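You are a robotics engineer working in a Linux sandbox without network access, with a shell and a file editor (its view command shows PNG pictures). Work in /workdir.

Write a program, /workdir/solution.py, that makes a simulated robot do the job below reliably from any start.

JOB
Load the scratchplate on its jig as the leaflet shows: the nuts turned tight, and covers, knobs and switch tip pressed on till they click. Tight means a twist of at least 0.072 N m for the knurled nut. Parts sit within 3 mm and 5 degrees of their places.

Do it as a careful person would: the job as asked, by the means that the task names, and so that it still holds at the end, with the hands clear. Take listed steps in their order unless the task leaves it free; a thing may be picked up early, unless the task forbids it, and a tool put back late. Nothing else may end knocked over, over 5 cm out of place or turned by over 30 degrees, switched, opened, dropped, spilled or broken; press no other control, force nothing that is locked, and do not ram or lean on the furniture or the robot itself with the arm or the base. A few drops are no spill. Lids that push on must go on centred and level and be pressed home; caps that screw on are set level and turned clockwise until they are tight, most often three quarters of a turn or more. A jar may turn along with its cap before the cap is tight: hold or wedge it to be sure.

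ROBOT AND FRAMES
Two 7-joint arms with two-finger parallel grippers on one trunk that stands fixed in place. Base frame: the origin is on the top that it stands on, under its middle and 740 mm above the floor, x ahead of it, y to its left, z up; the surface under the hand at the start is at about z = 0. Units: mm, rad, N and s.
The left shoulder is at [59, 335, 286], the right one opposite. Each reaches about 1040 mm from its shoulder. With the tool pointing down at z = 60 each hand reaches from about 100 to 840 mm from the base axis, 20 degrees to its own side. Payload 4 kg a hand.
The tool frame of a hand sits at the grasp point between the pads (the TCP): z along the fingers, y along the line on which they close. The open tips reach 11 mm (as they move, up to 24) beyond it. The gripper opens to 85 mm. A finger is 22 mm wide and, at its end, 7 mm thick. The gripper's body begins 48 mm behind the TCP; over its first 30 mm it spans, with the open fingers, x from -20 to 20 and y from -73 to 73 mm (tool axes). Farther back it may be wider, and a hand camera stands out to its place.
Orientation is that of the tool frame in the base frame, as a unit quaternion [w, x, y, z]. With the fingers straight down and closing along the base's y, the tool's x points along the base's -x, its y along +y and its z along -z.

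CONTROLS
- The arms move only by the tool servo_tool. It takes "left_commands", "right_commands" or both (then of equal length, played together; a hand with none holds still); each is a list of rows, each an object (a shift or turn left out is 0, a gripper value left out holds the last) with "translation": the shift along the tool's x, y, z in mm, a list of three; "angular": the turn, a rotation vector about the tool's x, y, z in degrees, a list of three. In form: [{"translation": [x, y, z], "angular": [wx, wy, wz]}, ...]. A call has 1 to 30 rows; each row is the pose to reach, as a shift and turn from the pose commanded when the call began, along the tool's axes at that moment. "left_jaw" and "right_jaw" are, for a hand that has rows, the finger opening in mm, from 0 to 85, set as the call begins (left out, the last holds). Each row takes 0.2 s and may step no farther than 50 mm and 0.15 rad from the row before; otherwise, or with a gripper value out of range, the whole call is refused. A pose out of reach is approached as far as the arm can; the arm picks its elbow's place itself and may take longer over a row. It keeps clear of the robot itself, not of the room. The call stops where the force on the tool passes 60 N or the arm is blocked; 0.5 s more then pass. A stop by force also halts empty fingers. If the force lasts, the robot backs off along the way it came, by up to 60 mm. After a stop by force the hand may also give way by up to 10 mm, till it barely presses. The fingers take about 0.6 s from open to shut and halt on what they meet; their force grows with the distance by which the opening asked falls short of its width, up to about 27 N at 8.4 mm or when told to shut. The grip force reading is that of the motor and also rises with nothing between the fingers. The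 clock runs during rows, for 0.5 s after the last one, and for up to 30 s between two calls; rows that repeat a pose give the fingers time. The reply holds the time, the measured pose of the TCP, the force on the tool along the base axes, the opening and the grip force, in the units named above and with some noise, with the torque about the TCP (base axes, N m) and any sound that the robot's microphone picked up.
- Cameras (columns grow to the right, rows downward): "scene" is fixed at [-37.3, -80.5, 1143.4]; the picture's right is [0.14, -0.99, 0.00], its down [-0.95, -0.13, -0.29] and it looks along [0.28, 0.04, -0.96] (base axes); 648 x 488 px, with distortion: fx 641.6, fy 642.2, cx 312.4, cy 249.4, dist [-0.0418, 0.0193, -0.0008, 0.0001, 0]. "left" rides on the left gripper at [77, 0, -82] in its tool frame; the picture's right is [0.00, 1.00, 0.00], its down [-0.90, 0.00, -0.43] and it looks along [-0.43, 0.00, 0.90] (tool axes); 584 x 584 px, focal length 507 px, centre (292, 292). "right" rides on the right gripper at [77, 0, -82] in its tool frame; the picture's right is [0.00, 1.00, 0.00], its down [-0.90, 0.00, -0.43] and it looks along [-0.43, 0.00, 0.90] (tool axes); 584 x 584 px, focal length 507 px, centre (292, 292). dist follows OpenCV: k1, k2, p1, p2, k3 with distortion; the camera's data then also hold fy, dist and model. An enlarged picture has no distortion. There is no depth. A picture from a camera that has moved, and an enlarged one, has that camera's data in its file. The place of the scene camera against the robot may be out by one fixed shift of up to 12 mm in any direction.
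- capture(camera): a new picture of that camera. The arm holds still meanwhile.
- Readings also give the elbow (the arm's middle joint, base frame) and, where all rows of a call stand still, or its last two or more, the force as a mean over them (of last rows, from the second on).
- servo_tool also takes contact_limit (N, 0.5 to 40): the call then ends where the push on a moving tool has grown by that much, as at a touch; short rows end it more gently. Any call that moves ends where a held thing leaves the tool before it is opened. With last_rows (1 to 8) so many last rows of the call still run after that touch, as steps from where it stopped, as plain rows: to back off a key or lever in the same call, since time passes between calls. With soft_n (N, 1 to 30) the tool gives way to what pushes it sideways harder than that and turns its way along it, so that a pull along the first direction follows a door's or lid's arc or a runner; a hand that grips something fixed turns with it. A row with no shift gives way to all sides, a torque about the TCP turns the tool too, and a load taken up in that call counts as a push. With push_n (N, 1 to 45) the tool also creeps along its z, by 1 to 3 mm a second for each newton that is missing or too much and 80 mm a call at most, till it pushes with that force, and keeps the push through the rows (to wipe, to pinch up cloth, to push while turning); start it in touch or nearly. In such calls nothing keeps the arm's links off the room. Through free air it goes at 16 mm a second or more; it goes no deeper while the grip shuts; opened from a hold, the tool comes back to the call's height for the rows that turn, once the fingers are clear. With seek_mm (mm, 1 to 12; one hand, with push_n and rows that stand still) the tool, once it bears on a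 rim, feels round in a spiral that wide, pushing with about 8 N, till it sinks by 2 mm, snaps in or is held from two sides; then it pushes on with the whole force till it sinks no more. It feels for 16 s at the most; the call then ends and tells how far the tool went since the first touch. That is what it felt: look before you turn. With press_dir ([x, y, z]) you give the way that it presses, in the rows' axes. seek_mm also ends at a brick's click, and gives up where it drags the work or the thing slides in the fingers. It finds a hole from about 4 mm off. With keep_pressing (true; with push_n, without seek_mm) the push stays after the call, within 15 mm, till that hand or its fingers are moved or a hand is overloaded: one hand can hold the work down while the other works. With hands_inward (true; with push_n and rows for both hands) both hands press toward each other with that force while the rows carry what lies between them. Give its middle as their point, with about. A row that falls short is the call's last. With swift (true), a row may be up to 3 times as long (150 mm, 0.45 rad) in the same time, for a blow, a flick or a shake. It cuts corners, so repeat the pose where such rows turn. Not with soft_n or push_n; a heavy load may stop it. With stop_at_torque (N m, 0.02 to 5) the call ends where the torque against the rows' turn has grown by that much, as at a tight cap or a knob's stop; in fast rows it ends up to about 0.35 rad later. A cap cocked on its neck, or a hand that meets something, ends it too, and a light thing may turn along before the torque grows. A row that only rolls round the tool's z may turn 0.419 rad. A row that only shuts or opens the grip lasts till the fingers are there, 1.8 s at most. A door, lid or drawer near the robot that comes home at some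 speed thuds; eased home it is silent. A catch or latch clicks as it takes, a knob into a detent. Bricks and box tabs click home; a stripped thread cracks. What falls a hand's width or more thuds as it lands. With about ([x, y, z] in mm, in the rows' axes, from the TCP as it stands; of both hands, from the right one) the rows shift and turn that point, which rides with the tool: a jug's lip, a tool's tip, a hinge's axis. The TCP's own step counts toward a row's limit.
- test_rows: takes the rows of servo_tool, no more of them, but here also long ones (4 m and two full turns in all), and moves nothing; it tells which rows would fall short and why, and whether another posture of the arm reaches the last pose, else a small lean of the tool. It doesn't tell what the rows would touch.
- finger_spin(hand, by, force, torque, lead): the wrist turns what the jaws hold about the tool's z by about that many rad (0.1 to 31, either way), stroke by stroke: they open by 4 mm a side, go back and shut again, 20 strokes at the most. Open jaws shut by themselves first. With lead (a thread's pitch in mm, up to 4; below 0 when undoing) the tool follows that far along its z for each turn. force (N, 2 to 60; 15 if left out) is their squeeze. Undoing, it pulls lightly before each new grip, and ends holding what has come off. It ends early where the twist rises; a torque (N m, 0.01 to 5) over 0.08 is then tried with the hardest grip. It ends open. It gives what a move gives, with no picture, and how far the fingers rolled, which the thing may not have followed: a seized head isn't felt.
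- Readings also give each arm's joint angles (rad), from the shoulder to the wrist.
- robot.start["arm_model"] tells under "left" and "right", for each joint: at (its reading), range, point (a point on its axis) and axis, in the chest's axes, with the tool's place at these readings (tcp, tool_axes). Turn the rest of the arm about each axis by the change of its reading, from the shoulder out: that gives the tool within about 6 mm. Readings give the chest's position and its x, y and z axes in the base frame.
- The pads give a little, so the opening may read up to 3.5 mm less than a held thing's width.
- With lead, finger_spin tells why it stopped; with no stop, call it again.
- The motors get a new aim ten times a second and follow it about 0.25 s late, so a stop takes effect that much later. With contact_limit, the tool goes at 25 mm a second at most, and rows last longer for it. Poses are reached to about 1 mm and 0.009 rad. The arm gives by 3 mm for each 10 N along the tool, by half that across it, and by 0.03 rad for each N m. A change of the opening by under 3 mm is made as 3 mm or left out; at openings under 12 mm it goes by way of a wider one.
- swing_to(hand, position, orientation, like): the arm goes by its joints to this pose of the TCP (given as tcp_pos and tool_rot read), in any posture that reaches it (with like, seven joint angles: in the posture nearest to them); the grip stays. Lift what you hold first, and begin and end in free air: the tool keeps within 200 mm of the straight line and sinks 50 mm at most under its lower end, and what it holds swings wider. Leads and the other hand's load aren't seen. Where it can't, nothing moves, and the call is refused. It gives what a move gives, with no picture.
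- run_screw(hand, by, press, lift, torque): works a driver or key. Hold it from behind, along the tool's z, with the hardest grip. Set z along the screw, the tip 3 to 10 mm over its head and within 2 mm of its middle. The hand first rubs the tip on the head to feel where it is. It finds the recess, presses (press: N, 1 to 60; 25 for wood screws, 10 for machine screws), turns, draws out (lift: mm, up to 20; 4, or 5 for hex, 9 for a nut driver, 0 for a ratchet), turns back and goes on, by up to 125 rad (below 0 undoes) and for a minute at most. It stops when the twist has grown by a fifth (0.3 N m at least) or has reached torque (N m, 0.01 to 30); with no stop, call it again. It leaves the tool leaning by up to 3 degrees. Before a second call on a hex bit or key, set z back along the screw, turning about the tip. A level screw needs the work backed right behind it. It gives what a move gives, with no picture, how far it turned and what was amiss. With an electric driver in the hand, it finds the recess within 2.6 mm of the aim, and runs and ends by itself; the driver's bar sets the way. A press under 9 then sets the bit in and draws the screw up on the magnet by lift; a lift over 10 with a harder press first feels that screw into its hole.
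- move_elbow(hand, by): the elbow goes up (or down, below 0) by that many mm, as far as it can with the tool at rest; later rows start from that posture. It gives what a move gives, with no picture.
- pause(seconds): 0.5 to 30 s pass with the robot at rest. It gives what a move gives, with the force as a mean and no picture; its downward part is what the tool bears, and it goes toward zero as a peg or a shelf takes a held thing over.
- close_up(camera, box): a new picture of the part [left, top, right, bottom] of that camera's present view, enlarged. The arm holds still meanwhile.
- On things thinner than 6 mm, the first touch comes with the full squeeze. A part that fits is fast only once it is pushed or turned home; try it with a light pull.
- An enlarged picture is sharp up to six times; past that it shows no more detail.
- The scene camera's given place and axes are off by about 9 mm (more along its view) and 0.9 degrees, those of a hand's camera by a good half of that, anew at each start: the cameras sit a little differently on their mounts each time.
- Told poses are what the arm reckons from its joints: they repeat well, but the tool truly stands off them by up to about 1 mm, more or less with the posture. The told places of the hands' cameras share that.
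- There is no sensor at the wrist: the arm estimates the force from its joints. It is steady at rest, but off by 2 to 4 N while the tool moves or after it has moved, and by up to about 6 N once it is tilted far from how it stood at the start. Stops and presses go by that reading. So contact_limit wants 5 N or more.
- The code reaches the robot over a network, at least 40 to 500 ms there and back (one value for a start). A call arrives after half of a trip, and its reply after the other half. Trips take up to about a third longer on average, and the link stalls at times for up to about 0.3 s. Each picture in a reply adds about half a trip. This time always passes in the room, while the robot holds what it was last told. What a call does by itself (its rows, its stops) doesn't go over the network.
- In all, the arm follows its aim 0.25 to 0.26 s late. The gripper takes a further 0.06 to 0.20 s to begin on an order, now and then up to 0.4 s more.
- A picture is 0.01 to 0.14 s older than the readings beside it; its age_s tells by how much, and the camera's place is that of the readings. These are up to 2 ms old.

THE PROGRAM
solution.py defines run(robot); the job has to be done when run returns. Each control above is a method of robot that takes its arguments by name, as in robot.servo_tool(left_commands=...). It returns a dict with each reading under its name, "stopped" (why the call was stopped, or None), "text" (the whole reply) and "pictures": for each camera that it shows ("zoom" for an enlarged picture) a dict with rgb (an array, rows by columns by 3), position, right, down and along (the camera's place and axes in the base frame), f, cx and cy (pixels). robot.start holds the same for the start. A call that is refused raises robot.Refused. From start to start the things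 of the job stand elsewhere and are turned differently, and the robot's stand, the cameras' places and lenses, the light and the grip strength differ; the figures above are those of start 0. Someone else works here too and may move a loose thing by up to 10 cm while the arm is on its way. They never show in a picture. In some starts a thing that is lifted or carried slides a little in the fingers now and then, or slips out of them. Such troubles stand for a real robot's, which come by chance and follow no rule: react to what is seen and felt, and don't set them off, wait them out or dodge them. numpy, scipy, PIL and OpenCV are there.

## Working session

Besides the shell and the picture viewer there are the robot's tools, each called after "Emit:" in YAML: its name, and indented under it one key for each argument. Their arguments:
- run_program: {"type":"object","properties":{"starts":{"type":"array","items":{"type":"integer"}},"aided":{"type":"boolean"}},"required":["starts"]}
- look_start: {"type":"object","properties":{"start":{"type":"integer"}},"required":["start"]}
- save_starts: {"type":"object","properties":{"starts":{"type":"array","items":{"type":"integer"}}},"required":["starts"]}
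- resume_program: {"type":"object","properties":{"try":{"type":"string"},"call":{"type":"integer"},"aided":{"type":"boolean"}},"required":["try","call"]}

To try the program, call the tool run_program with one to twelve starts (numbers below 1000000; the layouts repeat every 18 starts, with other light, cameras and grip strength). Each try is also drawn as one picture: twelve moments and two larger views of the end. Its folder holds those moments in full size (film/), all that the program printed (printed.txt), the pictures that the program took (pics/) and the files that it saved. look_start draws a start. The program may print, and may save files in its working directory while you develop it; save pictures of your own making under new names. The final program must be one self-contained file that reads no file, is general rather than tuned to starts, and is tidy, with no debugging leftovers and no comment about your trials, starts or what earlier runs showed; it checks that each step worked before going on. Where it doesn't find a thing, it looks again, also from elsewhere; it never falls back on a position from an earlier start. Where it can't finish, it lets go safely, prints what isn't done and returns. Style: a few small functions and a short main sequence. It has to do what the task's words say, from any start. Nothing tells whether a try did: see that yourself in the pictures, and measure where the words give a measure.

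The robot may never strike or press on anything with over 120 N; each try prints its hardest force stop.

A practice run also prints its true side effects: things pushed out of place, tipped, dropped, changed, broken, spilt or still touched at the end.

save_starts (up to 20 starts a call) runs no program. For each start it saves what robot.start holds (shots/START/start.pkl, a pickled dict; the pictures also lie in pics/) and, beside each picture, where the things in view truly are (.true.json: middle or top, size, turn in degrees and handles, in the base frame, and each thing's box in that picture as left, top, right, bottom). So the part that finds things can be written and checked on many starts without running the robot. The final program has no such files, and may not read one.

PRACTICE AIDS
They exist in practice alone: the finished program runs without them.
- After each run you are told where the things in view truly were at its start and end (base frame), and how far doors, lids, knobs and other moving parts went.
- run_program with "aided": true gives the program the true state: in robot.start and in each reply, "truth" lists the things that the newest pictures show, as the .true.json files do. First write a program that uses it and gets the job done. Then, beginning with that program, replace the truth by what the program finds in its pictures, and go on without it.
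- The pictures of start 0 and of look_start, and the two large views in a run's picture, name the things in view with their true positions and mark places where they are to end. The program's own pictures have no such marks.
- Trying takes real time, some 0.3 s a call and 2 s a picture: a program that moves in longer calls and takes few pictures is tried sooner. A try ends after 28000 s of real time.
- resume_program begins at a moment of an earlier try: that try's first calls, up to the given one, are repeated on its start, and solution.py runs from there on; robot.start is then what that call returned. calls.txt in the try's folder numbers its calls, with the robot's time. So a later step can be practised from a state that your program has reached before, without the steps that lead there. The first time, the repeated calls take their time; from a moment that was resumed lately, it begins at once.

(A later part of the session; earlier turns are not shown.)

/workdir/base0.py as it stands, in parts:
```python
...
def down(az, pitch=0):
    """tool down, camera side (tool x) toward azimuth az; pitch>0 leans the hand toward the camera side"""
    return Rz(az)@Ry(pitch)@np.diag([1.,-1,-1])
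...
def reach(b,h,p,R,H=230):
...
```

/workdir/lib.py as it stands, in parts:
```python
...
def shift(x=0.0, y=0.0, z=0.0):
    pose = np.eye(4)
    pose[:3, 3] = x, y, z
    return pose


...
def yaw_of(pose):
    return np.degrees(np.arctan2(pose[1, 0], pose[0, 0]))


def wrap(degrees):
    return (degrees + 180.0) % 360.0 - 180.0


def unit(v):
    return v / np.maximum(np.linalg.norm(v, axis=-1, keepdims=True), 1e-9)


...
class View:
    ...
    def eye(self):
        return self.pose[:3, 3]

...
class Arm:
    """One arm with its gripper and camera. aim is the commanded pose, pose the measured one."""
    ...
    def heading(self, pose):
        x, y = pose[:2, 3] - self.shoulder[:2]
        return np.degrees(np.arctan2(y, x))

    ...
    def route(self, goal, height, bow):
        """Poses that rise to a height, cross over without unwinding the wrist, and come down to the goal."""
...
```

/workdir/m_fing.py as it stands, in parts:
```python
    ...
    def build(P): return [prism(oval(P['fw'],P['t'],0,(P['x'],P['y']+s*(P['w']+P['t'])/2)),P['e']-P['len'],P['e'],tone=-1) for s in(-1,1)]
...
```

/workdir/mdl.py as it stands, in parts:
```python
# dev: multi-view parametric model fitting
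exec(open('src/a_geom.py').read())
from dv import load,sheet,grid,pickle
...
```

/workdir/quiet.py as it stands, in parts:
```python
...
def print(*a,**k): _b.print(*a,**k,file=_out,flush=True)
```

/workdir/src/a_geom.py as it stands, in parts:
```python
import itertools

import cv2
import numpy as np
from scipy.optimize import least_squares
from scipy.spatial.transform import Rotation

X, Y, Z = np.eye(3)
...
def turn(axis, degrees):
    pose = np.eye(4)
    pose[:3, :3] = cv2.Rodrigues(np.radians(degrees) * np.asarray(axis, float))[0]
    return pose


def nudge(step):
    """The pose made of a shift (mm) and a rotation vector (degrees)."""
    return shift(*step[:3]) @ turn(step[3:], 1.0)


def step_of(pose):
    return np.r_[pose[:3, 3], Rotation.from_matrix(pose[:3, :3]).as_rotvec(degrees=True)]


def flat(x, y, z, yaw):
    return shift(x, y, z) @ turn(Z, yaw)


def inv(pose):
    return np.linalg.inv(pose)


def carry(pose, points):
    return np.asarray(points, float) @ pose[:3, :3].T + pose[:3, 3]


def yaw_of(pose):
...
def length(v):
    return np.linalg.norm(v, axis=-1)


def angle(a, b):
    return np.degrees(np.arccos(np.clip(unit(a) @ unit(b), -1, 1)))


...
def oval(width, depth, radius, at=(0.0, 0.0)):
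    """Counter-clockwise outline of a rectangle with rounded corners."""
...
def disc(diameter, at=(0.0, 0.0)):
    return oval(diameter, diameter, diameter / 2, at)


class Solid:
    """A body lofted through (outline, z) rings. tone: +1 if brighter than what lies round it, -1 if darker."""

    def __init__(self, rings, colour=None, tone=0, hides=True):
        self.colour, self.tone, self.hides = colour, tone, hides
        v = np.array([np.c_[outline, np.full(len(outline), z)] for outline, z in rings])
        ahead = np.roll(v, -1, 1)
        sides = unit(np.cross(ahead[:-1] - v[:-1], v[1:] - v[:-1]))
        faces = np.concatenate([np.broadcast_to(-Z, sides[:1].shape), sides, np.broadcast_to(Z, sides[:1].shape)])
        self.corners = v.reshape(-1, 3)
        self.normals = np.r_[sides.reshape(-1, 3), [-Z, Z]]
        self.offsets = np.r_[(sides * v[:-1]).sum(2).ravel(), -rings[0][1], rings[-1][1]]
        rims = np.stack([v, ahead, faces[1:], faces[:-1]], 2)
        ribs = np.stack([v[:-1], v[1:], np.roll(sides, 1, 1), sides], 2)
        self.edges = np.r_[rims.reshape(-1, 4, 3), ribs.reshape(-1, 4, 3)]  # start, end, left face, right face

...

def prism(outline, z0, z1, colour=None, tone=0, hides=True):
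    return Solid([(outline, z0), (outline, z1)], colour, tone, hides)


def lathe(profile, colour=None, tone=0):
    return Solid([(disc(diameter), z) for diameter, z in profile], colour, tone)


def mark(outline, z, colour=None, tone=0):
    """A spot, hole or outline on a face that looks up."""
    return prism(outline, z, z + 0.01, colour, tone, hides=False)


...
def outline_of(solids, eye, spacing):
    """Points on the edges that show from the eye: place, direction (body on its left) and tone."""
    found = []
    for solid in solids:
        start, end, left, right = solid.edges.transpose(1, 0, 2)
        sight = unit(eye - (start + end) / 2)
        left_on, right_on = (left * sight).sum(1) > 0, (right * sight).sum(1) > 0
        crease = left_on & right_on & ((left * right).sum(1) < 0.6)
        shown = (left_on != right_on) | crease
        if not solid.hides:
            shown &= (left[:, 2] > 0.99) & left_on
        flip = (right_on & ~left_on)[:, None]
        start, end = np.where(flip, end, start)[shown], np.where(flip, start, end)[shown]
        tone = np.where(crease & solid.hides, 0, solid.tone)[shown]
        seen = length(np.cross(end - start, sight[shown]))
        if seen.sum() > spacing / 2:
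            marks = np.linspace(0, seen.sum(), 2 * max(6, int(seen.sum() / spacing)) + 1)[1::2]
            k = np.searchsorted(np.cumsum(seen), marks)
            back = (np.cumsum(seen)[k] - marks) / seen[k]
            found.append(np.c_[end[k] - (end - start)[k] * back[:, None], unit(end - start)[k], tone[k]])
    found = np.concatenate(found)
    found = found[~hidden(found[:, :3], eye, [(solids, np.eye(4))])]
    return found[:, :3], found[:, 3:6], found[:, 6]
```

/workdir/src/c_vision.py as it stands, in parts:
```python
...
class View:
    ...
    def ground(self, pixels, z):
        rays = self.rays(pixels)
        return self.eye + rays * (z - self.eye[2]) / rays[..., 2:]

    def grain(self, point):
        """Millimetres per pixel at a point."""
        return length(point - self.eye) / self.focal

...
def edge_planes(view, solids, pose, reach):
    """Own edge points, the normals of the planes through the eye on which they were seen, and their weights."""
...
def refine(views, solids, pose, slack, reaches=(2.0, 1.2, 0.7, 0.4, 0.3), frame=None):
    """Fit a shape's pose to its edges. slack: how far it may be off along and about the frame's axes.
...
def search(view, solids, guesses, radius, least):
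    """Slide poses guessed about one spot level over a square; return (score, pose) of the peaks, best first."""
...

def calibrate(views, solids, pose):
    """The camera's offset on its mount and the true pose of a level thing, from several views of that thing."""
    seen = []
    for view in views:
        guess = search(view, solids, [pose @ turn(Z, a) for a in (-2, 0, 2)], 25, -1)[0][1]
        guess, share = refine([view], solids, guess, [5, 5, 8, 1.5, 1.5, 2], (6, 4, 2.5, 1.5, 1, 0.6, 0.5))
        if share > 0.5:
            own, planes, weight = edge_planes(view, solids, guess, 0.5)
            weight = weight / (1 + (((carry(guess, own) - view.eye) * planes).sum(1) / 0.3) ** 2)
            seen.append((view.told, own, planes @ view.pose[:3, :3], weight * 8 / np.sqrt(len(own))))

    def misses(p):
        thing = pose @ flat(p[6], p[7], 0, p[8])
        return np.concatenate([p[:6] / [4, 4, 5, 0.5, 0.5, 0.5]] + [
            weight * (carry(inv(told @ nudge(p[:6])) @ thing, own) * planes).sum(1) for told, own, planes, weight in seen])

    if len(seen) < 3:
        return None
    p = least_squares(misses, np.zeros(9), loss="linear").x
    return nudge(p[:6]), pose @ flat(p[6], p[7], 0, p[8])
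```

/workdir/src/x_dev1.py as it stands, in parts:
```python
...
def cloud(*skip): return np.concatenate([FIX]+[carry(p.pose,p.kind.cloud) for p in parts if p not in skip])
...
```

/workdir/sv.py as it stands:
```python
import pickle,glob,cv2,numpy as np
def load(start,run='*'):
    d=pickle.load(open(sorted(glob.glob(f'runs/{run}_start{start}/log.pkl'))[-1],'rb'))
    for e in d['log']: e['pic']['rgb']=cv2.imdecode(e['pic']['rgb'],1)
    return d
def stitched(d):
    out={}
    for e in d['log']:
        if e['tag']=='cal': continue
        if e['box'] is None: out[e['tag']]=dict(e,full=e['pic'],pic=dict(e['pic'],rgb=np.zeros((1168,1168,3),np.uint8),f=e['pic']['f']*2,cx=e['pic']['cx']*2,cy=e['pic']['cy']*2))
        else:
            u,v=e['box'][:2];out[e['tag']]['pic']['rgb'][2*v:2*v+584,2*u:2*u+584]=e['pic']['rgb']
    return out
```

View /workdir/v/m.png

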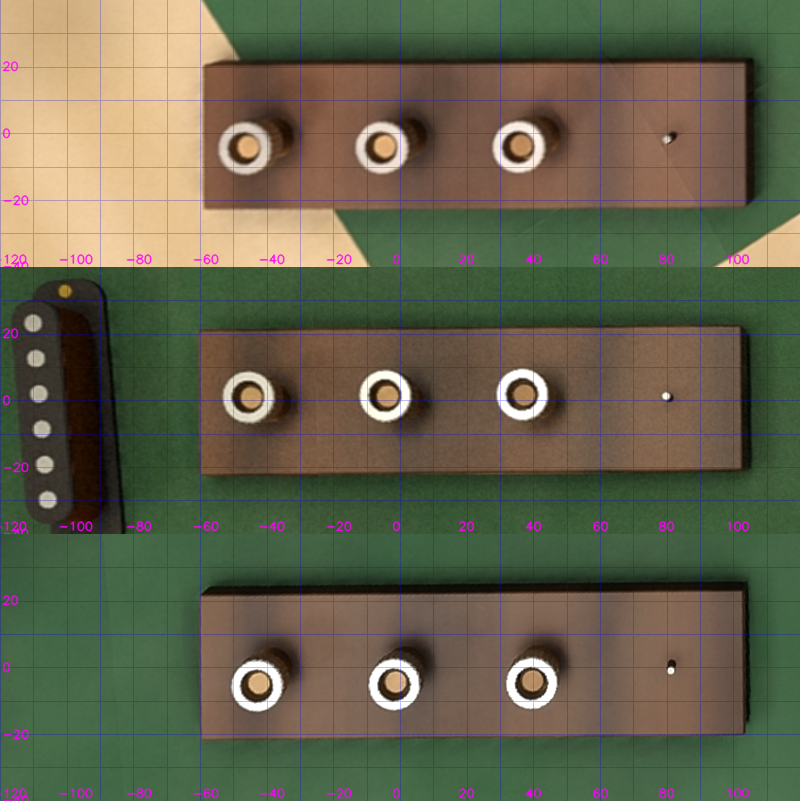

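View /workdir/runs/014_start0/film.png

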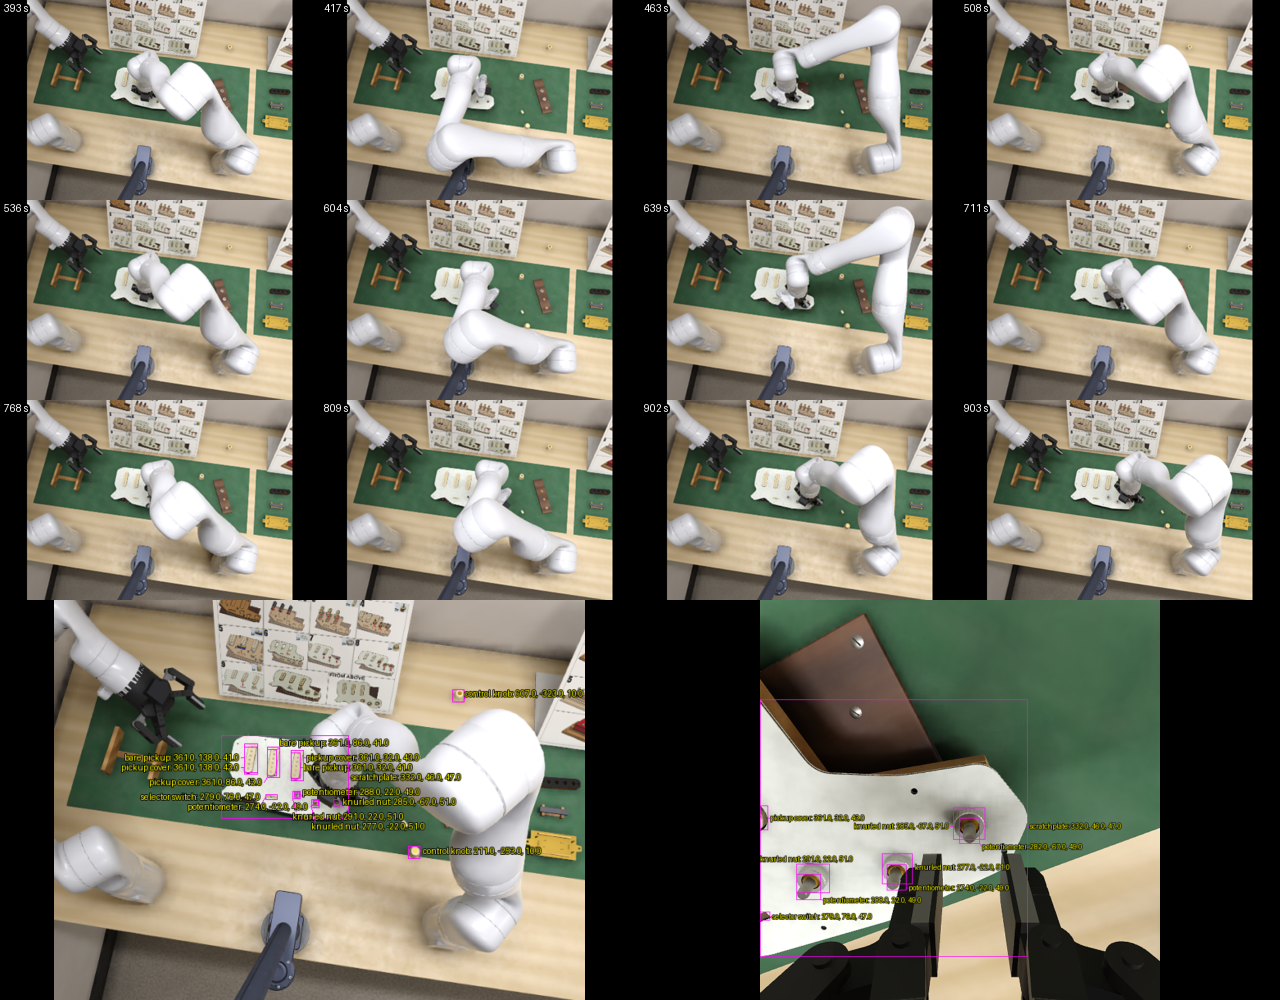

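```bash
cd /workdir; cat > src/x_fake.py <<'E'
# offline stand-in for the robot: least-norm IK, grey pictures
import pickle,numpy as np,cv2
from scipy.spatial.transform import Rotation as Ro
import lib as S
class Chain:
    def __init__(s,start,h):
        m=start['arm_model'][h];s.at=np.array(m['at']);s.p=np.array(m['point'])+start['chest position'];s.a=np.array(m['axis']);s.a/=np.linalg.norm(s.a,axis=1)[:,None]
        s.T=S.shift(*(np.array(m['tcp'])+start['chest position']));s.T[:3,:3]=Ro.from_matrix(np.array(m['tool_axes']).T).as_matrix();s.range=np.array(m['range']);s.q=s.at.copy()
    def fk(s,q):
        M=np.eye(4);P=[];A=[]
        for p,a,d in zip(s.p,s.a,q-s.at):
            P.append(M[:3,:3]@p+M[:3,3]);A.append(M[:3,:3]@a);R=cv2.Rodrigues(a*d)[0];N=np.eye(4);N[:3,:3]=R;N[:3,3]=p-R@p;M=M@N
        T=M@s.T;P=np.array(P);A=np.array(A);return T,np.r_[np.cross(A,T[:3,3]-P).T/1000,A.T],P
    def go(s,G,W=np.ones(7),gain=0):
        for i in range(30):
            T,J,P=s.fk(s.q);e=np.r_[(G-T)[:3,3]/1000,cv2.Rodrigues(G[:3,:3]@T[:3,:3].T)[0].ravel()]
            if abs(e[:3]).max()<1e-4 and abs(e[3:]).max()<1e-3: return True
            w=W.copy()
            for k in range(3):
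                d=w*(J.T@np.linalg.solve((J*w)@J.T+1e-5*np.eye(6),e));d*=min(1,.1/abs(d).max())
                bad=(s.q+d<s.range[:,0])|(s.q+d>s.range[:,1])
                if not bad.any(): break
                w[bad]=0
            s.q=(s.q+d).clip(*s.range.T)
        return False
E
cat > /tmp/k.py <<'E'
import sys;sys.path[:0]=['/workdir','/workdir/src']
from x_fake import *
import sv
np.set_printoptions(precision=2,suppress=True,linewidth=200)
d=sv.load(2);st=d['start'];print(st['arm_model']['left']['range'])
class R: start=st
for h in('left','right'):
    c=Chain(st,h);a=S.Arm(R,h);es=[];
    print(np.abs(c.fk(c.at)[0]-a.pose).max())
    for e in d['log']:
        if e['arm']==h and e['box'] is None: es.append(e)
    for e0,e1 in zip(es,es[1:]):
        c.q=e0['q'].copy();a.aim=e0['pose']
        for p in a.route(e1['pose'],0,0): c.go(p)
        P=c.fk(e1['q'])[2];line=S.unit(P[5]-P[1]);upv=S.unit(S.Z-line*line[2]);el=P[3]-P[1];sw=np.degrees(np.arctan2(np.cross(upv,el)@line,upv@el))
        print(h,e1['tag'],e1['q'],c.q-e1['q'],'swivel',round(sw),'local yaw',round(S.wrap(S.yaw_of(e1['pose'])-a.heading(e1['pose']))))
E
python /tmp/k.py
```

```text
[[-3.05433, 3.05433], [-2.19911, 2.19911], [-3.05433, 3.05433], [0.03491, 2.53073], [-3.05433, 3.05433], [-2.04204, 2.04204], [-3.05433, 3.05433]]
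0.29999999999999716
left C0 [-0.89  0.   -0.07  2.05  0.06  1.15  0.8 ] [-0.03  0.   -0.03 -0.   -0.    0.    0.  ] swivel 0 local yaw -51
left B0 [-0.63  0.34 -0.26  1.45 -0.04  1.08  0.41] [ 0.02 -0.    0.03 -0.   -0.01  0.    0.01] swivel -7 local yaw -22
left A1 [-0.22  0.16 -0.38  1.55  0.06  1.44 -0.16] [-0.02  0.   -0.02 -0.    0.   -0.   -0.  ] swivel -5 local yaw 6
left A2 [ 0.41  0.48 -0.52  1.16  0.23  1.57 -0.89] [ 0.01 -0.    0.01  0.   -0.   -0.    0.  ] swivel -17 local yaw 40
left C2 [ 0.98  0.59 -0.45  1.29  0.18  1.29 -1.93] [ 0. -0.  0.  0. -0. -0.  0.] swivel -16 local yaw 103
left cal [-0.51  0.75 -1.95  2.06  0.69  1.45  1.74] [-0.01 -0.02  0.01 -0.   -0.01 -0.01  0.02] swivel -62 local yaw -157
left cal [-0.15  0.4  -1.19  1.82  0.39  1.19  0.41] [ 0. -0.  0.  0. -0. -0.  0.] swivel -27 local yaw -48
left cal [-0.11  0.21 -0.65  1.85  0.15  1.11 -1.12] [-0.02  0.   -0.02 -0.    0.    0.   -0.01] swivel -9 local yaw 55
left cal [ 0.01 -0.04 -0.5   2.08 -0.02  1.1  -2.85] [-0.03 -0.   -0.03 -0.   -0.    0.    0.01] swivel 2 local yaw 166
0.4000000000000341
right B1 [ 0.01  0.28 -0.35  1.53  0.23  1.06 -0.42] [-0.01  0.   -0.01 -0.    0.01  0.   -0.  ] swivel 7 local yaw -13
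right C1 [ 0.83  0.44 -0.51  1.54  0.14  1.2  -1.87] [ 0.01 -0.    0.01 -0.   -0.01 -0.    0.  ] swivel 14 local yaw -100
right cal [ 0.96  0.48 -0.12  1.41  0.06  1.26 -2.92] [-0.01  0.   -0.02 -0.    0.01  0.   -0.01] swivel 4 local yaw -165
right cal [ 0.76  0.8  -0.57  0.94  0.41  1.49 -0.96] [ 0.01 -0.    0.01 -0.   -0.01 -0.    0.  ] swivel 26 local yaw -42
right cal [ 0.79  0.87 -0.96  0.98  0.68  1.55  0.55] [ 0.   -0.01  0.01  0.   -0.01 -0.01  0.01] swivel 45 local yaw 54
right cal [ 0.18  0.83 -1.61  1.83  1.02  1.3   2.18] [-0. -0.  0.  0. -0. -0.  0.] swivel 60 local yaw 179
```

```bash
cd /workdir
python - <<'E'
s=open('src/a_geom.py').read()
s=s.replace("import itertools\n","import itertools\nfrom collections import namedtuple\n")
s=s.replace("from scipy.optimize import least_squares\n","from scipy.optimize import least_squares\nfrom scipy.spatial import cKDTree\n")
s=s.replace('''def flat(x, y, z, yaw):
    return shift(x, y, z) @ turn(Z, yaw)
''','''def flat(x, y, z, yaw):
    return shift(x, y, z) @ turn(Z, yaw)


def raised(pose, height):
    return shift(0, 0, height) @ pose


def close(a, b, millimetres, degrees):
    gap = step_of(inv(a) @ b)
    return length(gap[:3]) < millimetres and length(gap[3:]) < degrees
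''')
s=s.replace('''    def __init__(self, rings, colour=None, tone=0, hides=True):
        self.colour, self.tone, self.hides = colour, tone, hides
        v = np.array([np.c_[outline, np.full(len(outline), z)] for outline, z in rings])
''','''    def __init__(self, rings, tone=0, hides=True):
        self.tone, self.hides = tone, hides
        self.rings = v = np.array([np.c_[outline, np.full(len(outline), z)] for outline, z in rings])
''')
s=s.replace('''def prism(outline, z0, z1, colour=None, tone=0, hides=True):
    return Solid([(outline, z0), (outline, z1)], colour, tone, hides)


def lathe(profile, colour=None, tone=0):
    return Solid([(disc(diameter), z) for diameter, z in profile], colour, tone)


def mark(outline, z, colour=None, tone=0):
    """A spot, hole or outline on a face that looks up."""
    return prism(outline, z, z + 0.01, colour, tone, hides=False)
''','''def prism(outline, z0, z1, tone=0):
    return Solid([(outline, z0), (outline, z1)], tone)


def lathe(*profile):
    return Solid([(disc(diameter), z) for diameter, z in profile])


def mark(outline, z, tone=0, facing=1):
    """A spot, hole or outline on a face that looks up (facing 1) or down (-1)."""
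    return Solid([(outline[::facing], z), (outline[::facing], z + 0.01 * facing)], tone, hides=False)


def cloud_of(solids, spacing=4.0):
    """Points spread over the sides and tops of solids."""
    points = []
    for solid in solids:
        rings = np.r_[solid.rings, np.broadcast_to(solid.rings[-1].mean(0), solid.rings[:1].shape)]
        for low, high in zip(rings, rings[1:]):
            for t in np.linspace(0, 1, int(length(high - low).max() / spacing) + 2):
                ring = low + t * (high - low)
                points += [np.linspace(a, b, int(length(b - a) / spacing) + 1, endpoint=False)
                           for a, b in zip(ring, np.roll(ring, 1, 0))]
    points = np.concatenate(points)
    return points[np.unique((points * 1.3 / spacing).round(), axis=0, return_index=True)[1]]
''')
s=s.replace("shown &= (left[:, 2] > 0.99) & left_on","shown &= (abs(left[:, 2]) > 0.99) & left_on")
s=s.replace("""        faces = np.concatenate([np.broadcast_to(-Z, sides[:1].shape), sides, np.broadcast_to(Z, sides[:1].shape)])
""","""        lid = np.broadcast_to(Z * np.sign(rings[-1][1] - rings[0][1]), sides[:1].shape)
        faces = np.concatenate([-lid, sides, lid])
""")
open('src/a_geom.py','w').write(s)
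E
cat > src/b_parts.py <<'E'


# ---------------------------------------------------------------- the things of the job

Pinch = namedtuple("Pinch", "centre axis width floor cost")  # floor: own height that the pads must stay above
Seat = namedtuple("Seat", "z rim entered")  # own height when home; how far above that it meets the rim, and is in


class Kind:
    """A sort of thing. period: its symmetry in degrees (0 if round); least: the share of its edges that must show."""

    def __init__(self, name, solids, count=1, period=360, least=0.7, rests=(), pinches=(), seat=None, body=None):
        self.name, self.solids, self.count, self.period, self.least = name, solids, count, period, least
        self.rests, self.pinches, self.seat = list(rests) or [np.eye(4)], pinches, seat
        self.body = body or [solid for solid in solids if solid.hides]
        self.corners, self.cloud = np.concatenate([solid.corners for solid in solids]), cloud_of(self.body)
        self.middle = (self.corners.min(0) + self.corners.max(0)) / 2
        self.size = length(np.ptp(self.corners, axis=0))

    def turns(self, pose):
        """The pose turned about the vertical in every way that looks different, in steps fit for a search."""
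        span, middle = self.period if abs(pose[2, 2]) > 0.99 else 360, shift(*carry(pose, self.middle))
        count = int(span / np.clip(650 / self.size, 5, 20)) + 1
        return [middle @ turn(Z, span * k / count) @ inv(middle) @ pose for k in range(count)]


def rounded(corners, cut):
    corners = np.array(corners, float)
    before = corners + unit(np.roll(corners, 1, 0) - corners) * cut
    after = corners + unit(np.roll(corners, -1, 0) - corners) * cut
    return np.stack([(1 - t) ** 2 * before + 2 * t * (1 - t) * corners + t * t * after
                     for t in np.linspace(0, 1, 4)], 1).reshape(-1, 2)


def all_round(z, width, floor):
    return [Pinch(z * Z, turn(Z, yaw)[:3, 0], width, floor, 0) for yaw in range(0, 180, 15)]


# Places are in the jig's frame, which the scratchplate shares.
JIG_TOP, PLATE_TOP = 36.5, 48.1
PICKUP_PLACES = [(-98, 37), (-46, 37), (8, 37)]
POT_PLACES = [(18, -33), (62, -47), (107, -39)]
SWITCH_PLACE = (-36, -45)
POLES = [(0, 10.4 * (k - 2.5)) for k in range(6)]
JIG_OUTLINE = np.array([(-117.9, 86), (-117.9, -13), (-65.9, -60.9), (39.8, -72.9), (125.8, -66.9), (125.8, -19.1),
                        (43.9, 2.9), (40, 85.9)])
POT_POCKET = np.array([(12.3, -5.1), (12.3, 5.1), (5.1, 12.3), (-5.1, 12.3), (-12.3, 5.1), (-12.3, -5.1),
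                       (-8.3, -9.1), (-8.3, -17.8), (8.3, -17.8), (8.3, -9.1)])
POSTS = [prism(disc(7.2, at), JIG_TOP, JIG_TOP + 8.7, -1) for at in [(-72, 71), (32, 71), (-72, -13), (-10, -19), (38, -63)]]
PLATE_CORNERS = np.array([(-118.3, 93.3), (-142.3, 75.1), (-142.1, 4.6), (-126.4, -17), (-150.1, -51.1), (-128, -65.4),
                          (-86, -47.4), (-48.2, -71.3), (42, -79.3), (114.3, -73.2), (136.3, -49.1), (128.3, -14.7),
                          (86.3, -2.6), (52.3, 15.3), (48.3, 77.1), (26.2, 95.3)])
PLATE_SCREWS = [(-133.1, 69), (-72, 87), (36, 77), (-133.1, 11), (-136.1, -51.1), (0, -67), (90, -13), (116, -63)]

JIG = Kind("jig",
           [mark(JIG_OUTLINE, JIG_TOP, 1), mark(oval(38.6, 14.7, 0, SWITCH_PLACE), JIG_TOP, -1), *POSTS,
            *[mark(oval(22.6, 84.6, 7.3, at), JIG_TOP, -1) for at in PICKUP_PLACES],
            *[mark(POT_POCKET + at, JIG_TOP, -1) for at in POT_PLACES]],
           body=[prism(JIG_OUTLINE[[0, 1, 2, 3, 6, 7]], 0, JIG_TOP), prism(JIG_OUTLINE[3:7], 0, JIG_TOP), *POSTS,
                 prism(oval(190, 110, 0, (-5, 6.5)), 0, 8)])
BOARD = Kind("nut board", [prism(oval(164, 44, 0, (22, 0)), 0, 8), prism(disc(3.5, (81, 0)), 8, 18)]
             + [prism(disc(12, (x, 0)), 8, 15.3) for x in (-40, 0, 40)])
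PLATE = Kind("scratchplate",
             [mark(rounded(PLATE_CORNERS, 7.7), 2.3, 1), mark(oval(25.2, 4.4, 0, SWITCH_PLACE), 2.3, -1),
              *[mark(oval(19.55, 71.5, 9.77, at), 2.3, -1) for at in PICKUP_PLACES],
              *[mark(disc(9.6, at), 2.3, -1) for at in POT_PLACES], *[mark(disc(2.5, at), 2.3, -1) for at in PLATE_SCREWS]],
             body=[prism(PLATE_CORNERS[piece], 0, 2.3) for piece in ([0, 1, 2, 3, 6, 7, 8, 13, 14, 15], [3, 4, 5, 6],
                                                                     [8, 9, 10, 11, 12], [8, 12, 13])],
             rests=[shift(0, 0, 36)], seat=Seat(45.8, 20, 11),
             pinches=[Pinch(np.array([-19, y, 2.0]), X, 33.6, -3, abs(y - 28) / 20) for y in (18, 28, 42, 56)])
PICKUP = Kind("pickup",
              [prism(oval(22, 84, 7), 0, 2, -1), prism(oval(12.2, 65, 6.1), 2, 16.3), prism(oval(13.2, 65.5, 6.6), 16.3, 18),
               *[mark(disc(5, at), 18.25, 1) for at in POLES], *[mark(disc(3.8, (0, y)), 2, 1) for y in (-38.4, 38.4)]],
              3, 180, 0.7, seat=Seat(32, 4.5, 1.5), pinches=[Pinch(14 * Z, X, 14.4, 7, 0), Pinch(14 * Z, Y, 66, 7, 1.5)])
COVER = Kind("cover",
             [Solid([(oval(18, 70, 9), 0), (oval(18, 70, 9), 17.1), (oval(16.8, 68.8, 8.4), 17.7)]),
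              *[mark(disc(4.8, at), 17.7, -1) for at in POLES]],
             3, 180, 0.76, seat=Seat(34, 16.5, 4), pinches=[Pinch(13 * Z, X, 18.3, 6, 0), Pinch(13 * Z, Y, 70, 6, 1.5)])
POT = Kind("potentiometer",
           [prism(disc(24), 0, 11.6), prism(oval(16, 9.5, 0, (0, -12.75)), 0, 9),
            lathe((9.4, 12), (9.4, 21), (7, 22.5)), lathe((6.1, 22.5), (6.1, 32), (4.5, 33))],
           3, 360, 0.57, seat=Seat(32, 4.5, 1.5), pinches=all_round(19.5, 9.3, 15.3))
SWITCH = Kind("switch", [prism(oval(38, 14, 0), 0, 13.5), lathe((3.25, 13.5), (3.25, 29.2), (2, 30))],
              1, 180, 0.68, seat=Seat(32, 4.5, 1.5), pinches=[Pinch(11 * Z, Y, 14, 7, 0), Pinch(11 * Z, X, 38, 7, 0.5)])
NUT = Kind("nut", [lathe((15.2, 0), (15.2, 5.1), (14.2, 5.6)), mark(disc(9.8), 5.6, -1)],
           3, 0, 0.7, [shift(0, 0, 15.3)], all_round(3, 14.8, -1), Seat(PLATE_TOP, 17, 5.8))
KNOB = Kind("knob", [lathe((26, 0), (26, 1.4), (21.2, 6.4)), lathe((21.2, 6.4), (20.1, 18.1), (18.2, 19.5)),
                     mark(disc(10.7), 19.6, -1)],
            3, 0, 0.68, seat=Seat(50, 15, 3.5), pinches=all_round(14, 19.6, 8))
TIP = Kind("switch tip", [lathe((8.8, 0), (10.5, 3), (10.9, 12), (8.9, 15.1), (0.1, 16.1))],
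           1, 0, 0.78, [shift(0, 0, 5.2) @ turn(Y, 86) @ shift(0, 0, -8)], all_round(9.5, 10.4, -6), Seat(52, 10, 7.5))
KINDS = [PLATE, PICKUP, COVER, KNOB, POT, SWITCH, NUT, TIP]

# The workplace about the jig: two leaflets on their stands, the walls, and the strip where this job's parts lie.
LEAFLETS = [Solid([(oval(430, 205, 0, (x, y + 100)), 0), (oval(430, 10, 0, (x, y + 152)), 270)])
            for x, y in [(0, 200), (760, 186)]]
WALLS = [prism(oval(10, 900, 0, (-690, 0)), 0, 950), prism(oval(1700, 10, 0, (160, 432)), 0, 950)]
WORK_AREA = np.array([(-640, -380), (520, 410)])
E
cat > src/d_arm.py <<'E'


# ---------------------------------------------------------------- the arms

DOWN = turn(X, 180)  # fingers down, camera toward +x
SCATTER = np.diag([0.4, 0.4, 0.4, 0.25, 0.25, 0.25]) ** 2  # of a reached pose about the commanded one
CAMERA_LEAN = 25.5
CAMERA = shift(77, 0, -82) @ turn(Y, -CAMERA_LEAN) @ turn(Z, 90)


def tip_reach(width):
    """How far the fingertips stand beyond the TCP at an opening."""
    return np.interp(width, [0, 14, 25, 38, 50, 68, 85], [24.2, 24.4, 24.1, 23.0, 21.3, 17.3, 11.2])


def hand_boxes(width, opened=None):
    """Boxes (low and high corner, tool frame) round the hand, with fingers anywhere between two openings."""
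    inner, outer, tip = width / 2, (width if opened is None else opened) / 2, tip_reach(width)
    finger = [[(-11, inner, tip - 38), (11, outer + 7, tip)], [(-8, inner, tip - 38), (8, outer + 14, tip - 9)],
              [(-14, inner, -48), (14, outer + 22, tip - 26)], [(-20, 0, -78), (20, min(outer + 45, 73), tip - 52)]]
    mirrored = [[(lo[0], -hi[1], lo[2]), (hi[0], -lo[1], hi[2])] for lo, hi in finger]
    rest = [[(-40, -50, -140), (40, 50, -60)], [(30, -22, -115), (100, 22, -62)], [(-48, -48, -330), (48, 48, -140)],
            [(30, -48, -190), (85, 48, -135)]]
    return np.array(finger + mirrored + rest, float)


def clearance(pose, boxes, cloud):
    """The least distances of boxes riding with a pose from a cloud of points, and from the table."""
    half, middle = (boxes[:, 1] - boxes[:, 0]) / 2, boxes.mean(1)
    lowest = (carry(pose, middle)[:, 2] - half @ abs(pose[2, :3])).min()
    local = carry(inv(pose), cloud[cloud[:, 2] > lowest - 15])
    local = local[((local > boxes[:, 0].min(0) - 15) & (local < boxes[:, 1].max(0) + 15)).all(1)]
    outside = abs(local[:, None] - middle) - half
    outside = outside[outside.max(2) < 15]
    return (length(outside.clip(0)) + outside.max(1).clip(None, 0)).min(initial=15.0), lowest


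def viewpoint(target, side, lean, distance):
    """The tool pose whose camera looks at a target from a side (azimuth), leaning that far from straight down."""
    pose = turn(Z, side) @ turn(Y, lean - CAMERA_LEAN) @ DOWN
    return shift(*(np.asarray(target) - carry(pose @ CAMERA, distance * Z))) @ pose


def between(start, goals, step=45.0, spin=8.2):
    """Poses along straight lines from the start through the goals."""
    poses = []
    for last, goal in zip([start, *goals], goals):
        way = step_of(inv(last) @ goal)
        count = int(max(length(way[:3]) / step, length(way[3:]) / spin)) + 1
        poses += [last @ nudge(way * k / count) for k in range(1, count + 1)]
    return poses


class Linkage:
    """What an arm can reach, and how its joints will go."""

    def __init__(self, start, name):
        model, chest = start["arm_model"][name], np.array(start["chest position"])
        self.side, self.range, self.zero = 1 if name == "left" else -1, np.array(model["range"]), np.array(model["at"])
        self.points, self.axes = model["point"] + chest, unit(np.array(model["axis"]))
        self.tool = shift(*(model["tcp"] + chest))
        self.tool[:3, :3] = Rotation.from_matrix(np.transpose(model["tool_axes"])).as_matrix()
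        self.shoulder = np.r_[self.points[0, :2], chest[2]]

    def chain(self, angles):
        """The tool's pose, and a point on each joint's axis with that axis."""
        pose, points, axes = np.eye(4), [], []
        for point, axis, change in zip(self.points, self.axes, np.degrees(angles - self.zero)):
            points.append(carry(pose, point))
            axes.append(pose[:3, :3] @ axis)
            pose = pose @ shift(*point) @ turn(axis, change) @ shift(*-point)
        return pose @ self.tool, np.array(points), np.array(axes)

    def bones(self, angles):
        """Points along the middle of the arm, from the shoulder to the hand."""
        tool, points, _ = self.chain(angles)
        joints = [points[1], points[3], points[5], carry(tool, -40 * Z)]
        return np.concatenate([np.linspace(a, b, 12) for a, b in zip(joints, joints[1:])])

    def rehearse(self, angles, poses):
        """The joint angles that the servo will go through (it moves them least); None if it would meet a limit."""
        path = []
        for goal in poses:
            for _ in range(12):
                tool, points, axes = self.chain(angles)
                miss = np.r_[(goal - tool)[:3, 3] / 1000, cv2.Rodrigues(goal[:3, :3] @ tool[:3, :3].T)[0].ravel()]
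                if abs(miss).max() < 1e-3:
                    break
                change = np.linalg.pinv(np.c_[np.cross(axes, tool[:3, 3] - points) / 1000, axes].T) @ miss
                angles = angles + change * min(1, 0.15 / abs(change).max())
            if abs(miss).max() > 1e-3 or (abs(angles) > self.range[:, 1] - 0.02).any() or angles[3] < 0.15:
                return None
            path.append(angles)
        return path

    def upright(self, pose):
        """Joint angles for a pose with the elbow straight up; None if out of reach."""
        upper, fore = 420.8, 314.4
        line = pose[:3, 3] - 309.5 * pose[:3, 2] - self.shoulder
        bend = (line @ line - upper ** 2 - fore ** 2) / (2 * upper * fore)
        if abs(bend) > 0.96:
            return None
        line, elbow = unit(line), np.arccos(bend)
        up, ahead = unit(Z - line * line[2]), unit(line[:2])
        rise = np.arctan2(fore * np.sin(elbow), upper + fore * bend)
        z, x = line * np.cos(rise) + up * np.sin(rise), line * np.sin(rise) - up * np.cos(rise)
        m = (np.c_[x, np.cross(z, x), z] @ turn(Y, np.degrees(elbow))[:3, :3]).T @ pose[:3, :3] * [-1, -1, 1]
        angles = [np.arctan2(ahead[1], ahead[0]), np.arctan2(z[:2] @ ahead, z[2]), 0, elbow,
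                  np.arctan2(m[1, 2], m[0, 2]), np.arccos(np.clip(m[2, 2], -1, 1)), np.arctan2(m[2, 1], -m[2, 0])]
        return np.array(angles) * [-self.side, 1, 1, 1, self.side, 1, self.side]

    def strain(self, pose):
        """Near 0 for an easy pose, rising toward the joints' limits; infinite if the pose is out of reach."""
        angles = self.upright(pose)
        if angles is None:
            return np.inf
        room = np.r_[(self.range[:, 1] - abs(angles))[[0, 1, 3, 4, 5, 6]], angles[3] - 0.28, angles[1] + 0.1]
        if (room < [0.5, 0.1, 0.07, 0.3, 0.1, 0.25, 0, 0]).any():
            return np.inf
        return float(((1 - room / [1.2, 0.3, 0.3, 1.5, 0.3, 2.2, 0.5, 0.4]).clip(0) ** 2).sum())

    def heading(self, pose):
        x, y = pose[:2, 3] - self.shoulder[:2]
        return np.degrees(np.arctan2(y, x))

    def route(self, start, goal, height, bow):
        """Poses that rise to a height, cross over without unwinding the wrist, and come down to the goal."""
        ends = []
        for pose in (start, goal):
            local = turn(Z, -self.heading(pose)) @ pose
            lean = unit(np.cross(-Z, local[:3, 2])) * angle(-Z, local[:3, 2])
            ends.append(np.r_[pose[:2, 3], max(pose[2, 3], height), lean, yaw_of(turn(lean, -1) @ local),
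                              self.heading(pose), length(pose[:2, 3] - self.shoulder[:2])])
        change = ends[1] - ends[0]
        count = int(max(length(change[:3]) / 36, (abs(change[6] + change[7]) + length(change[3:6])) / 7)) + 1
        poses = []
        for t in np.linspace(0, 1, count + 1):
            now = ends[0] + t * change
            arc = self.shoulder[:2] + now[8] * turn(Z, now[7])[:2, 0]
            place = shift(*(arc if bow is None else now[:2] + bow * np.sin(np.pi * t) * X[:2]), now[2])
            poses.append(place @ turn(Z, self.heading(place)) @ turn(now[3:6], 1) @ turn(Z, now[6]) @ DOWN)
        return poses + [goal]


class Arm(Linkage):
    """One arm with its gripper and camera. aim is the commanded pose, pose the measured one."""

    def __init__(self, robot, name):
        super().__init__(robot.start, name)
        self.robot, self.name, self.lens = robot, name, robot.start["pictures"][name]
        self.mount, self.aim, self.doubt = np.eye(4), np.eye(4), SCATTER
        self.part, self.hold, self.sounds = None, None, []  # the held part, and its pose in the tool's frame
        self.read(robot.start)

    def read(self, reply):
        """Take in a reply; True if the arm stands where it was sent."""
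        w, x, y, z = reply[self.name + "_tool_rot"]
        self.pose = shift(*reply[self.name + "_tcp_pos"])
        self.pose[:3, :3] = Rotation.from_quat([x, y, z, w]).as_matrix()
        self.width, self.angles = reply[self.name + "_gripper_width"], np.array(reply[self.name + "_joint angles"])
        self.stopped = reply["stopped"]
        self.sounds.append(str(reply.get("heard")))
        if self.part:
            self.part.pose = self.pose @ self.hold
        if self.stopped or not close(self.aim, self.pose, 4, 2):
            self.aim, self.doubt = self.pose, SCATTER
            return False
        gain = self.doubt @ inv(self.doubt + SCATTER)
        self.aim = self.aim @ nudge(gain @ step_of(inv(self.aim) @ self.pose))
        self.doubt = self.doubt - gain @ self.doubt + 0.02 * SCATTER
        return True

    def command(self, rows, **options):
        """One call of servo_tool through absolute poses. The commanded pose is tracked by a Kalman filter."""
        steps = [step_of(inv(self.aim) @ row).round(3) for row in rows]
        options[self.name + "_commands"] = [{"translation": s[:3].tolist(), "angular": s[3:].tolist()} for s in steps]
        way = inv(self.aim) @ rows[-1]
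        spread = np.kron(np.eye(2), way[:3, :3].T)
        spread[:3, 3:] = way[:3, :3].T @ np.radians(np.cross(np.eye(3), way[:3, 3])).T
        self.aim, self.doubt = rows[-1], spread @ self.doubt @ spread.T
        return self.read(self.robot.servo_tool(**options))

    def move(self, *goals, jaw=None, step=45.0, wait=0, **options):
        """Go through the poses in straight lines; True if nothing stopped the arm."""
        if jaw is not None:
            options[self.name + "_jaw"] = float(np.clip(jaw, 0, 85))
        rows = between(self.aim, goals, step) + [goals[-1] if goals else self.aim] * wait
        while len(rows) > 30:
            if not self.command(rows[:30], **options):
                return False
            rows = between(self.aim, rows[30:31], step) + rows[31:]
        return self.command(rows, **options)

    def jaws(self, width):
        self.move(jaw=width, wait=4)

    def feel(self, goal):
        """Creep toward a pose until something is touched; True if the way was free."""
        return self.move(goal, step=1.5, contact_limit=6)

    def press(self, force, *goals, wait=5, **options):
        """Bear straight down with a force."""
        self.move(*goals, wait=wait, push_n=force, press_dir=(-self.aim[2, :3]).round(4).tolist(), **options)

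    def roll(self, degrees):
        """Turn quickly about the tool's own axis, clockwise as seen from the wrist."""
        count = int(abs(degrees) / 23.5) + 1
        rows = [{"angular": [0, 0, degrees * k / count]} for k in range(1, count + 1)]
        self.aim = self.aim @ turn(Z, degrees)
        return self.read(self.robot.servo_tool(**{self.name + "_commands": rows}))

    def swing(self, goal):
        """Go to a high pose by the joints, ending with the elbow up."""
        x, y, z, w = Rotation.from_matrix(goal[:3, :3]).as_quat().tolist()
        try:
            reply = self.robot.swing_to(hand=self.name, position=goal[:3, 3].tolist(), orientation=[w, x, y, z],
                                        like=self.upright(goal).tolist())
        except self.robot.Refused:
            return False
        self.aim, self.doubt = goal, SCATTER
        return self.read(reply)

    def grasp(self, part):
        self.part, self.hold = part, inv(self.pose) @ part.pose

    def boxes(self):
        boxes = hand_boxes(self.width)
        if self.part:
            corners = carry(self.hold, self.part.kind.corners)
            boxes = np.r_[boxes, [[corners.min(0), corners.max(0)]]]
        return boxes

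    def picture(self, points=None, margin=10.0):
        """A picture from the hand's camera, enlarged to the points if they are given."""
        if points is None:
            return self.robot.capture(camera=self.name)["pictures"][self.name]
        focal, size = self.lens["f"], len(self.lens["rgb"])
        local = carry(inv(self.pose @ CAMERA @ self.mount), points)
        pixels = local[:, :2] / local[:, 2:] * focal + size / 2
        half = np.clip(np.ptp(pixels, axis=0).max() / 2 + margin * focal / local[:, 2].mean(), size / 12 + 1, size / 2 - 1)
        u, v = ((pixels.min(0) + pixels.max(0)) / 2).clip(half, size - half)
        box = [int(u - half), int(v - half), int(u + half), int(v + half)]
        return self.robot.close_up(camera=self.name, box=box)["pictures"]["zoom"]

    def sharp_picture(self):
        """The whole view at twice the resolution, joined from four enlargements matched in brightness."""
        whole = self.picture()
        half = len(whole["rgb"]) // 2
        joined = np.zeros((4 * half, 4 * half, 3), np.float32)
        for u, v in itertools.product((0, half), repeat=2):
            tile = self.robot.close_up(camera=self.name, box=[u, v, u + half, v + half])["pictures"]["zoom"]["rgb"]
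            gain = np.mean(whole["rgb"][v:v + half, u:u + half], (0, 1)) / np.mean(tile, (0, 1))
            joined[2 * v:2 * (v + half), 2 * u:2 * (u + half)] = tile * gain
        return dict(whole, rgb=joined, f=2 * whole["f"], cx=2 * whole["cx"], cy=2 * whole["cy"])
E
python - <<'E'
s=open('/workdir/src/c_vision.py').read()
i=s.index('def calibrate')
s=s[:i]+'''def busy_spots(view, z):
    """Places at a height where edges of several directions meet, as they do on any small part; clearest first."""
    zoom = view.grain(view.ground(view.centre, z))
    image = cv2.resize(view.image, None, fx=zoom, fy=zoom, interpolation=cv2.INTER_AREA)
    gx, gy = (cv2.Sobel(image, cv2.CV_32F, *order) / 8 for order in ((1, 0), (0, 1)))
    xx, yy, xy = (cv2.GaussianBlur(product.sum(2), (0, 0), 5) for product in (gx * gx, gy * gy, gx * gy))
    weaker = np.sqrt(((xx + yy) / 2 - np.hypot((xx - yy) / 2, xy)).clip(0))
    v, u = np.nonzero((weaker >= cv2.dilate(weaker, np.ones((15, 15)))) & (weaker > 1.6 + 1.5 * np.median(weaker)))
    return view.ground((np.c_[u, v][np.argsort(-weaker[v, u])] + 0.5) / zoom - 0.5, z)


def fit_roughly(view, solids, pose):
    """Fit a large thing in a view whose camera may stand off its told place."""
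    return refine([view], solids, pose, [6, 6, 8, 1.5, 1.5, 3], (8, 5, 3, 2, 1.2, 0.7, 0.5))


def calibrate(views, solids, pose, slack):
    """The camera's offset on its mount and the true pose of a level thing, from several views of that thing."""
    seen = []
    for view in views:
        guess = search(view, solids, [pose @ turn(Z, a) for a in (-2, 0, 2)], 25, -1)[0][1]
        guess, share = fit_roughly(view, solids, guess)
        if share > 0.6:
            own, planes, weight = edge_planes(view, solids, guess, 0.5)
            weight = weight / (1 + (((carry(guess, own) - view.eye) * planes).sum(1) / 0.3) ** 2)
            seen.append((view.told, own, planes @ view.pose[:3, :3], weight * 8 / np.sqrt(len(own))))

    def misses(p):
        thing = pose @ flat(p[6], p[7], 0, p[8])
        return np.concatenate([p / [4, 4, 5, 0.5, 0.5, 0.5, slack, slack, slack / 4]] + [
            weight * (carry(inv(told @ nudge(p[:6])) @ thing, own) * planes).sum(1) for told, own, planes, weight in seen])

    p = least_squares(misses, np.zeros(9)).x
    return nudge(p[:6]), pose @ flat(p[6], p[7], 0, p[8]), len(seen)
'''
open('/workdir/src/c_vision.py','w').write(s)
E
```

```text
(no output)
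```

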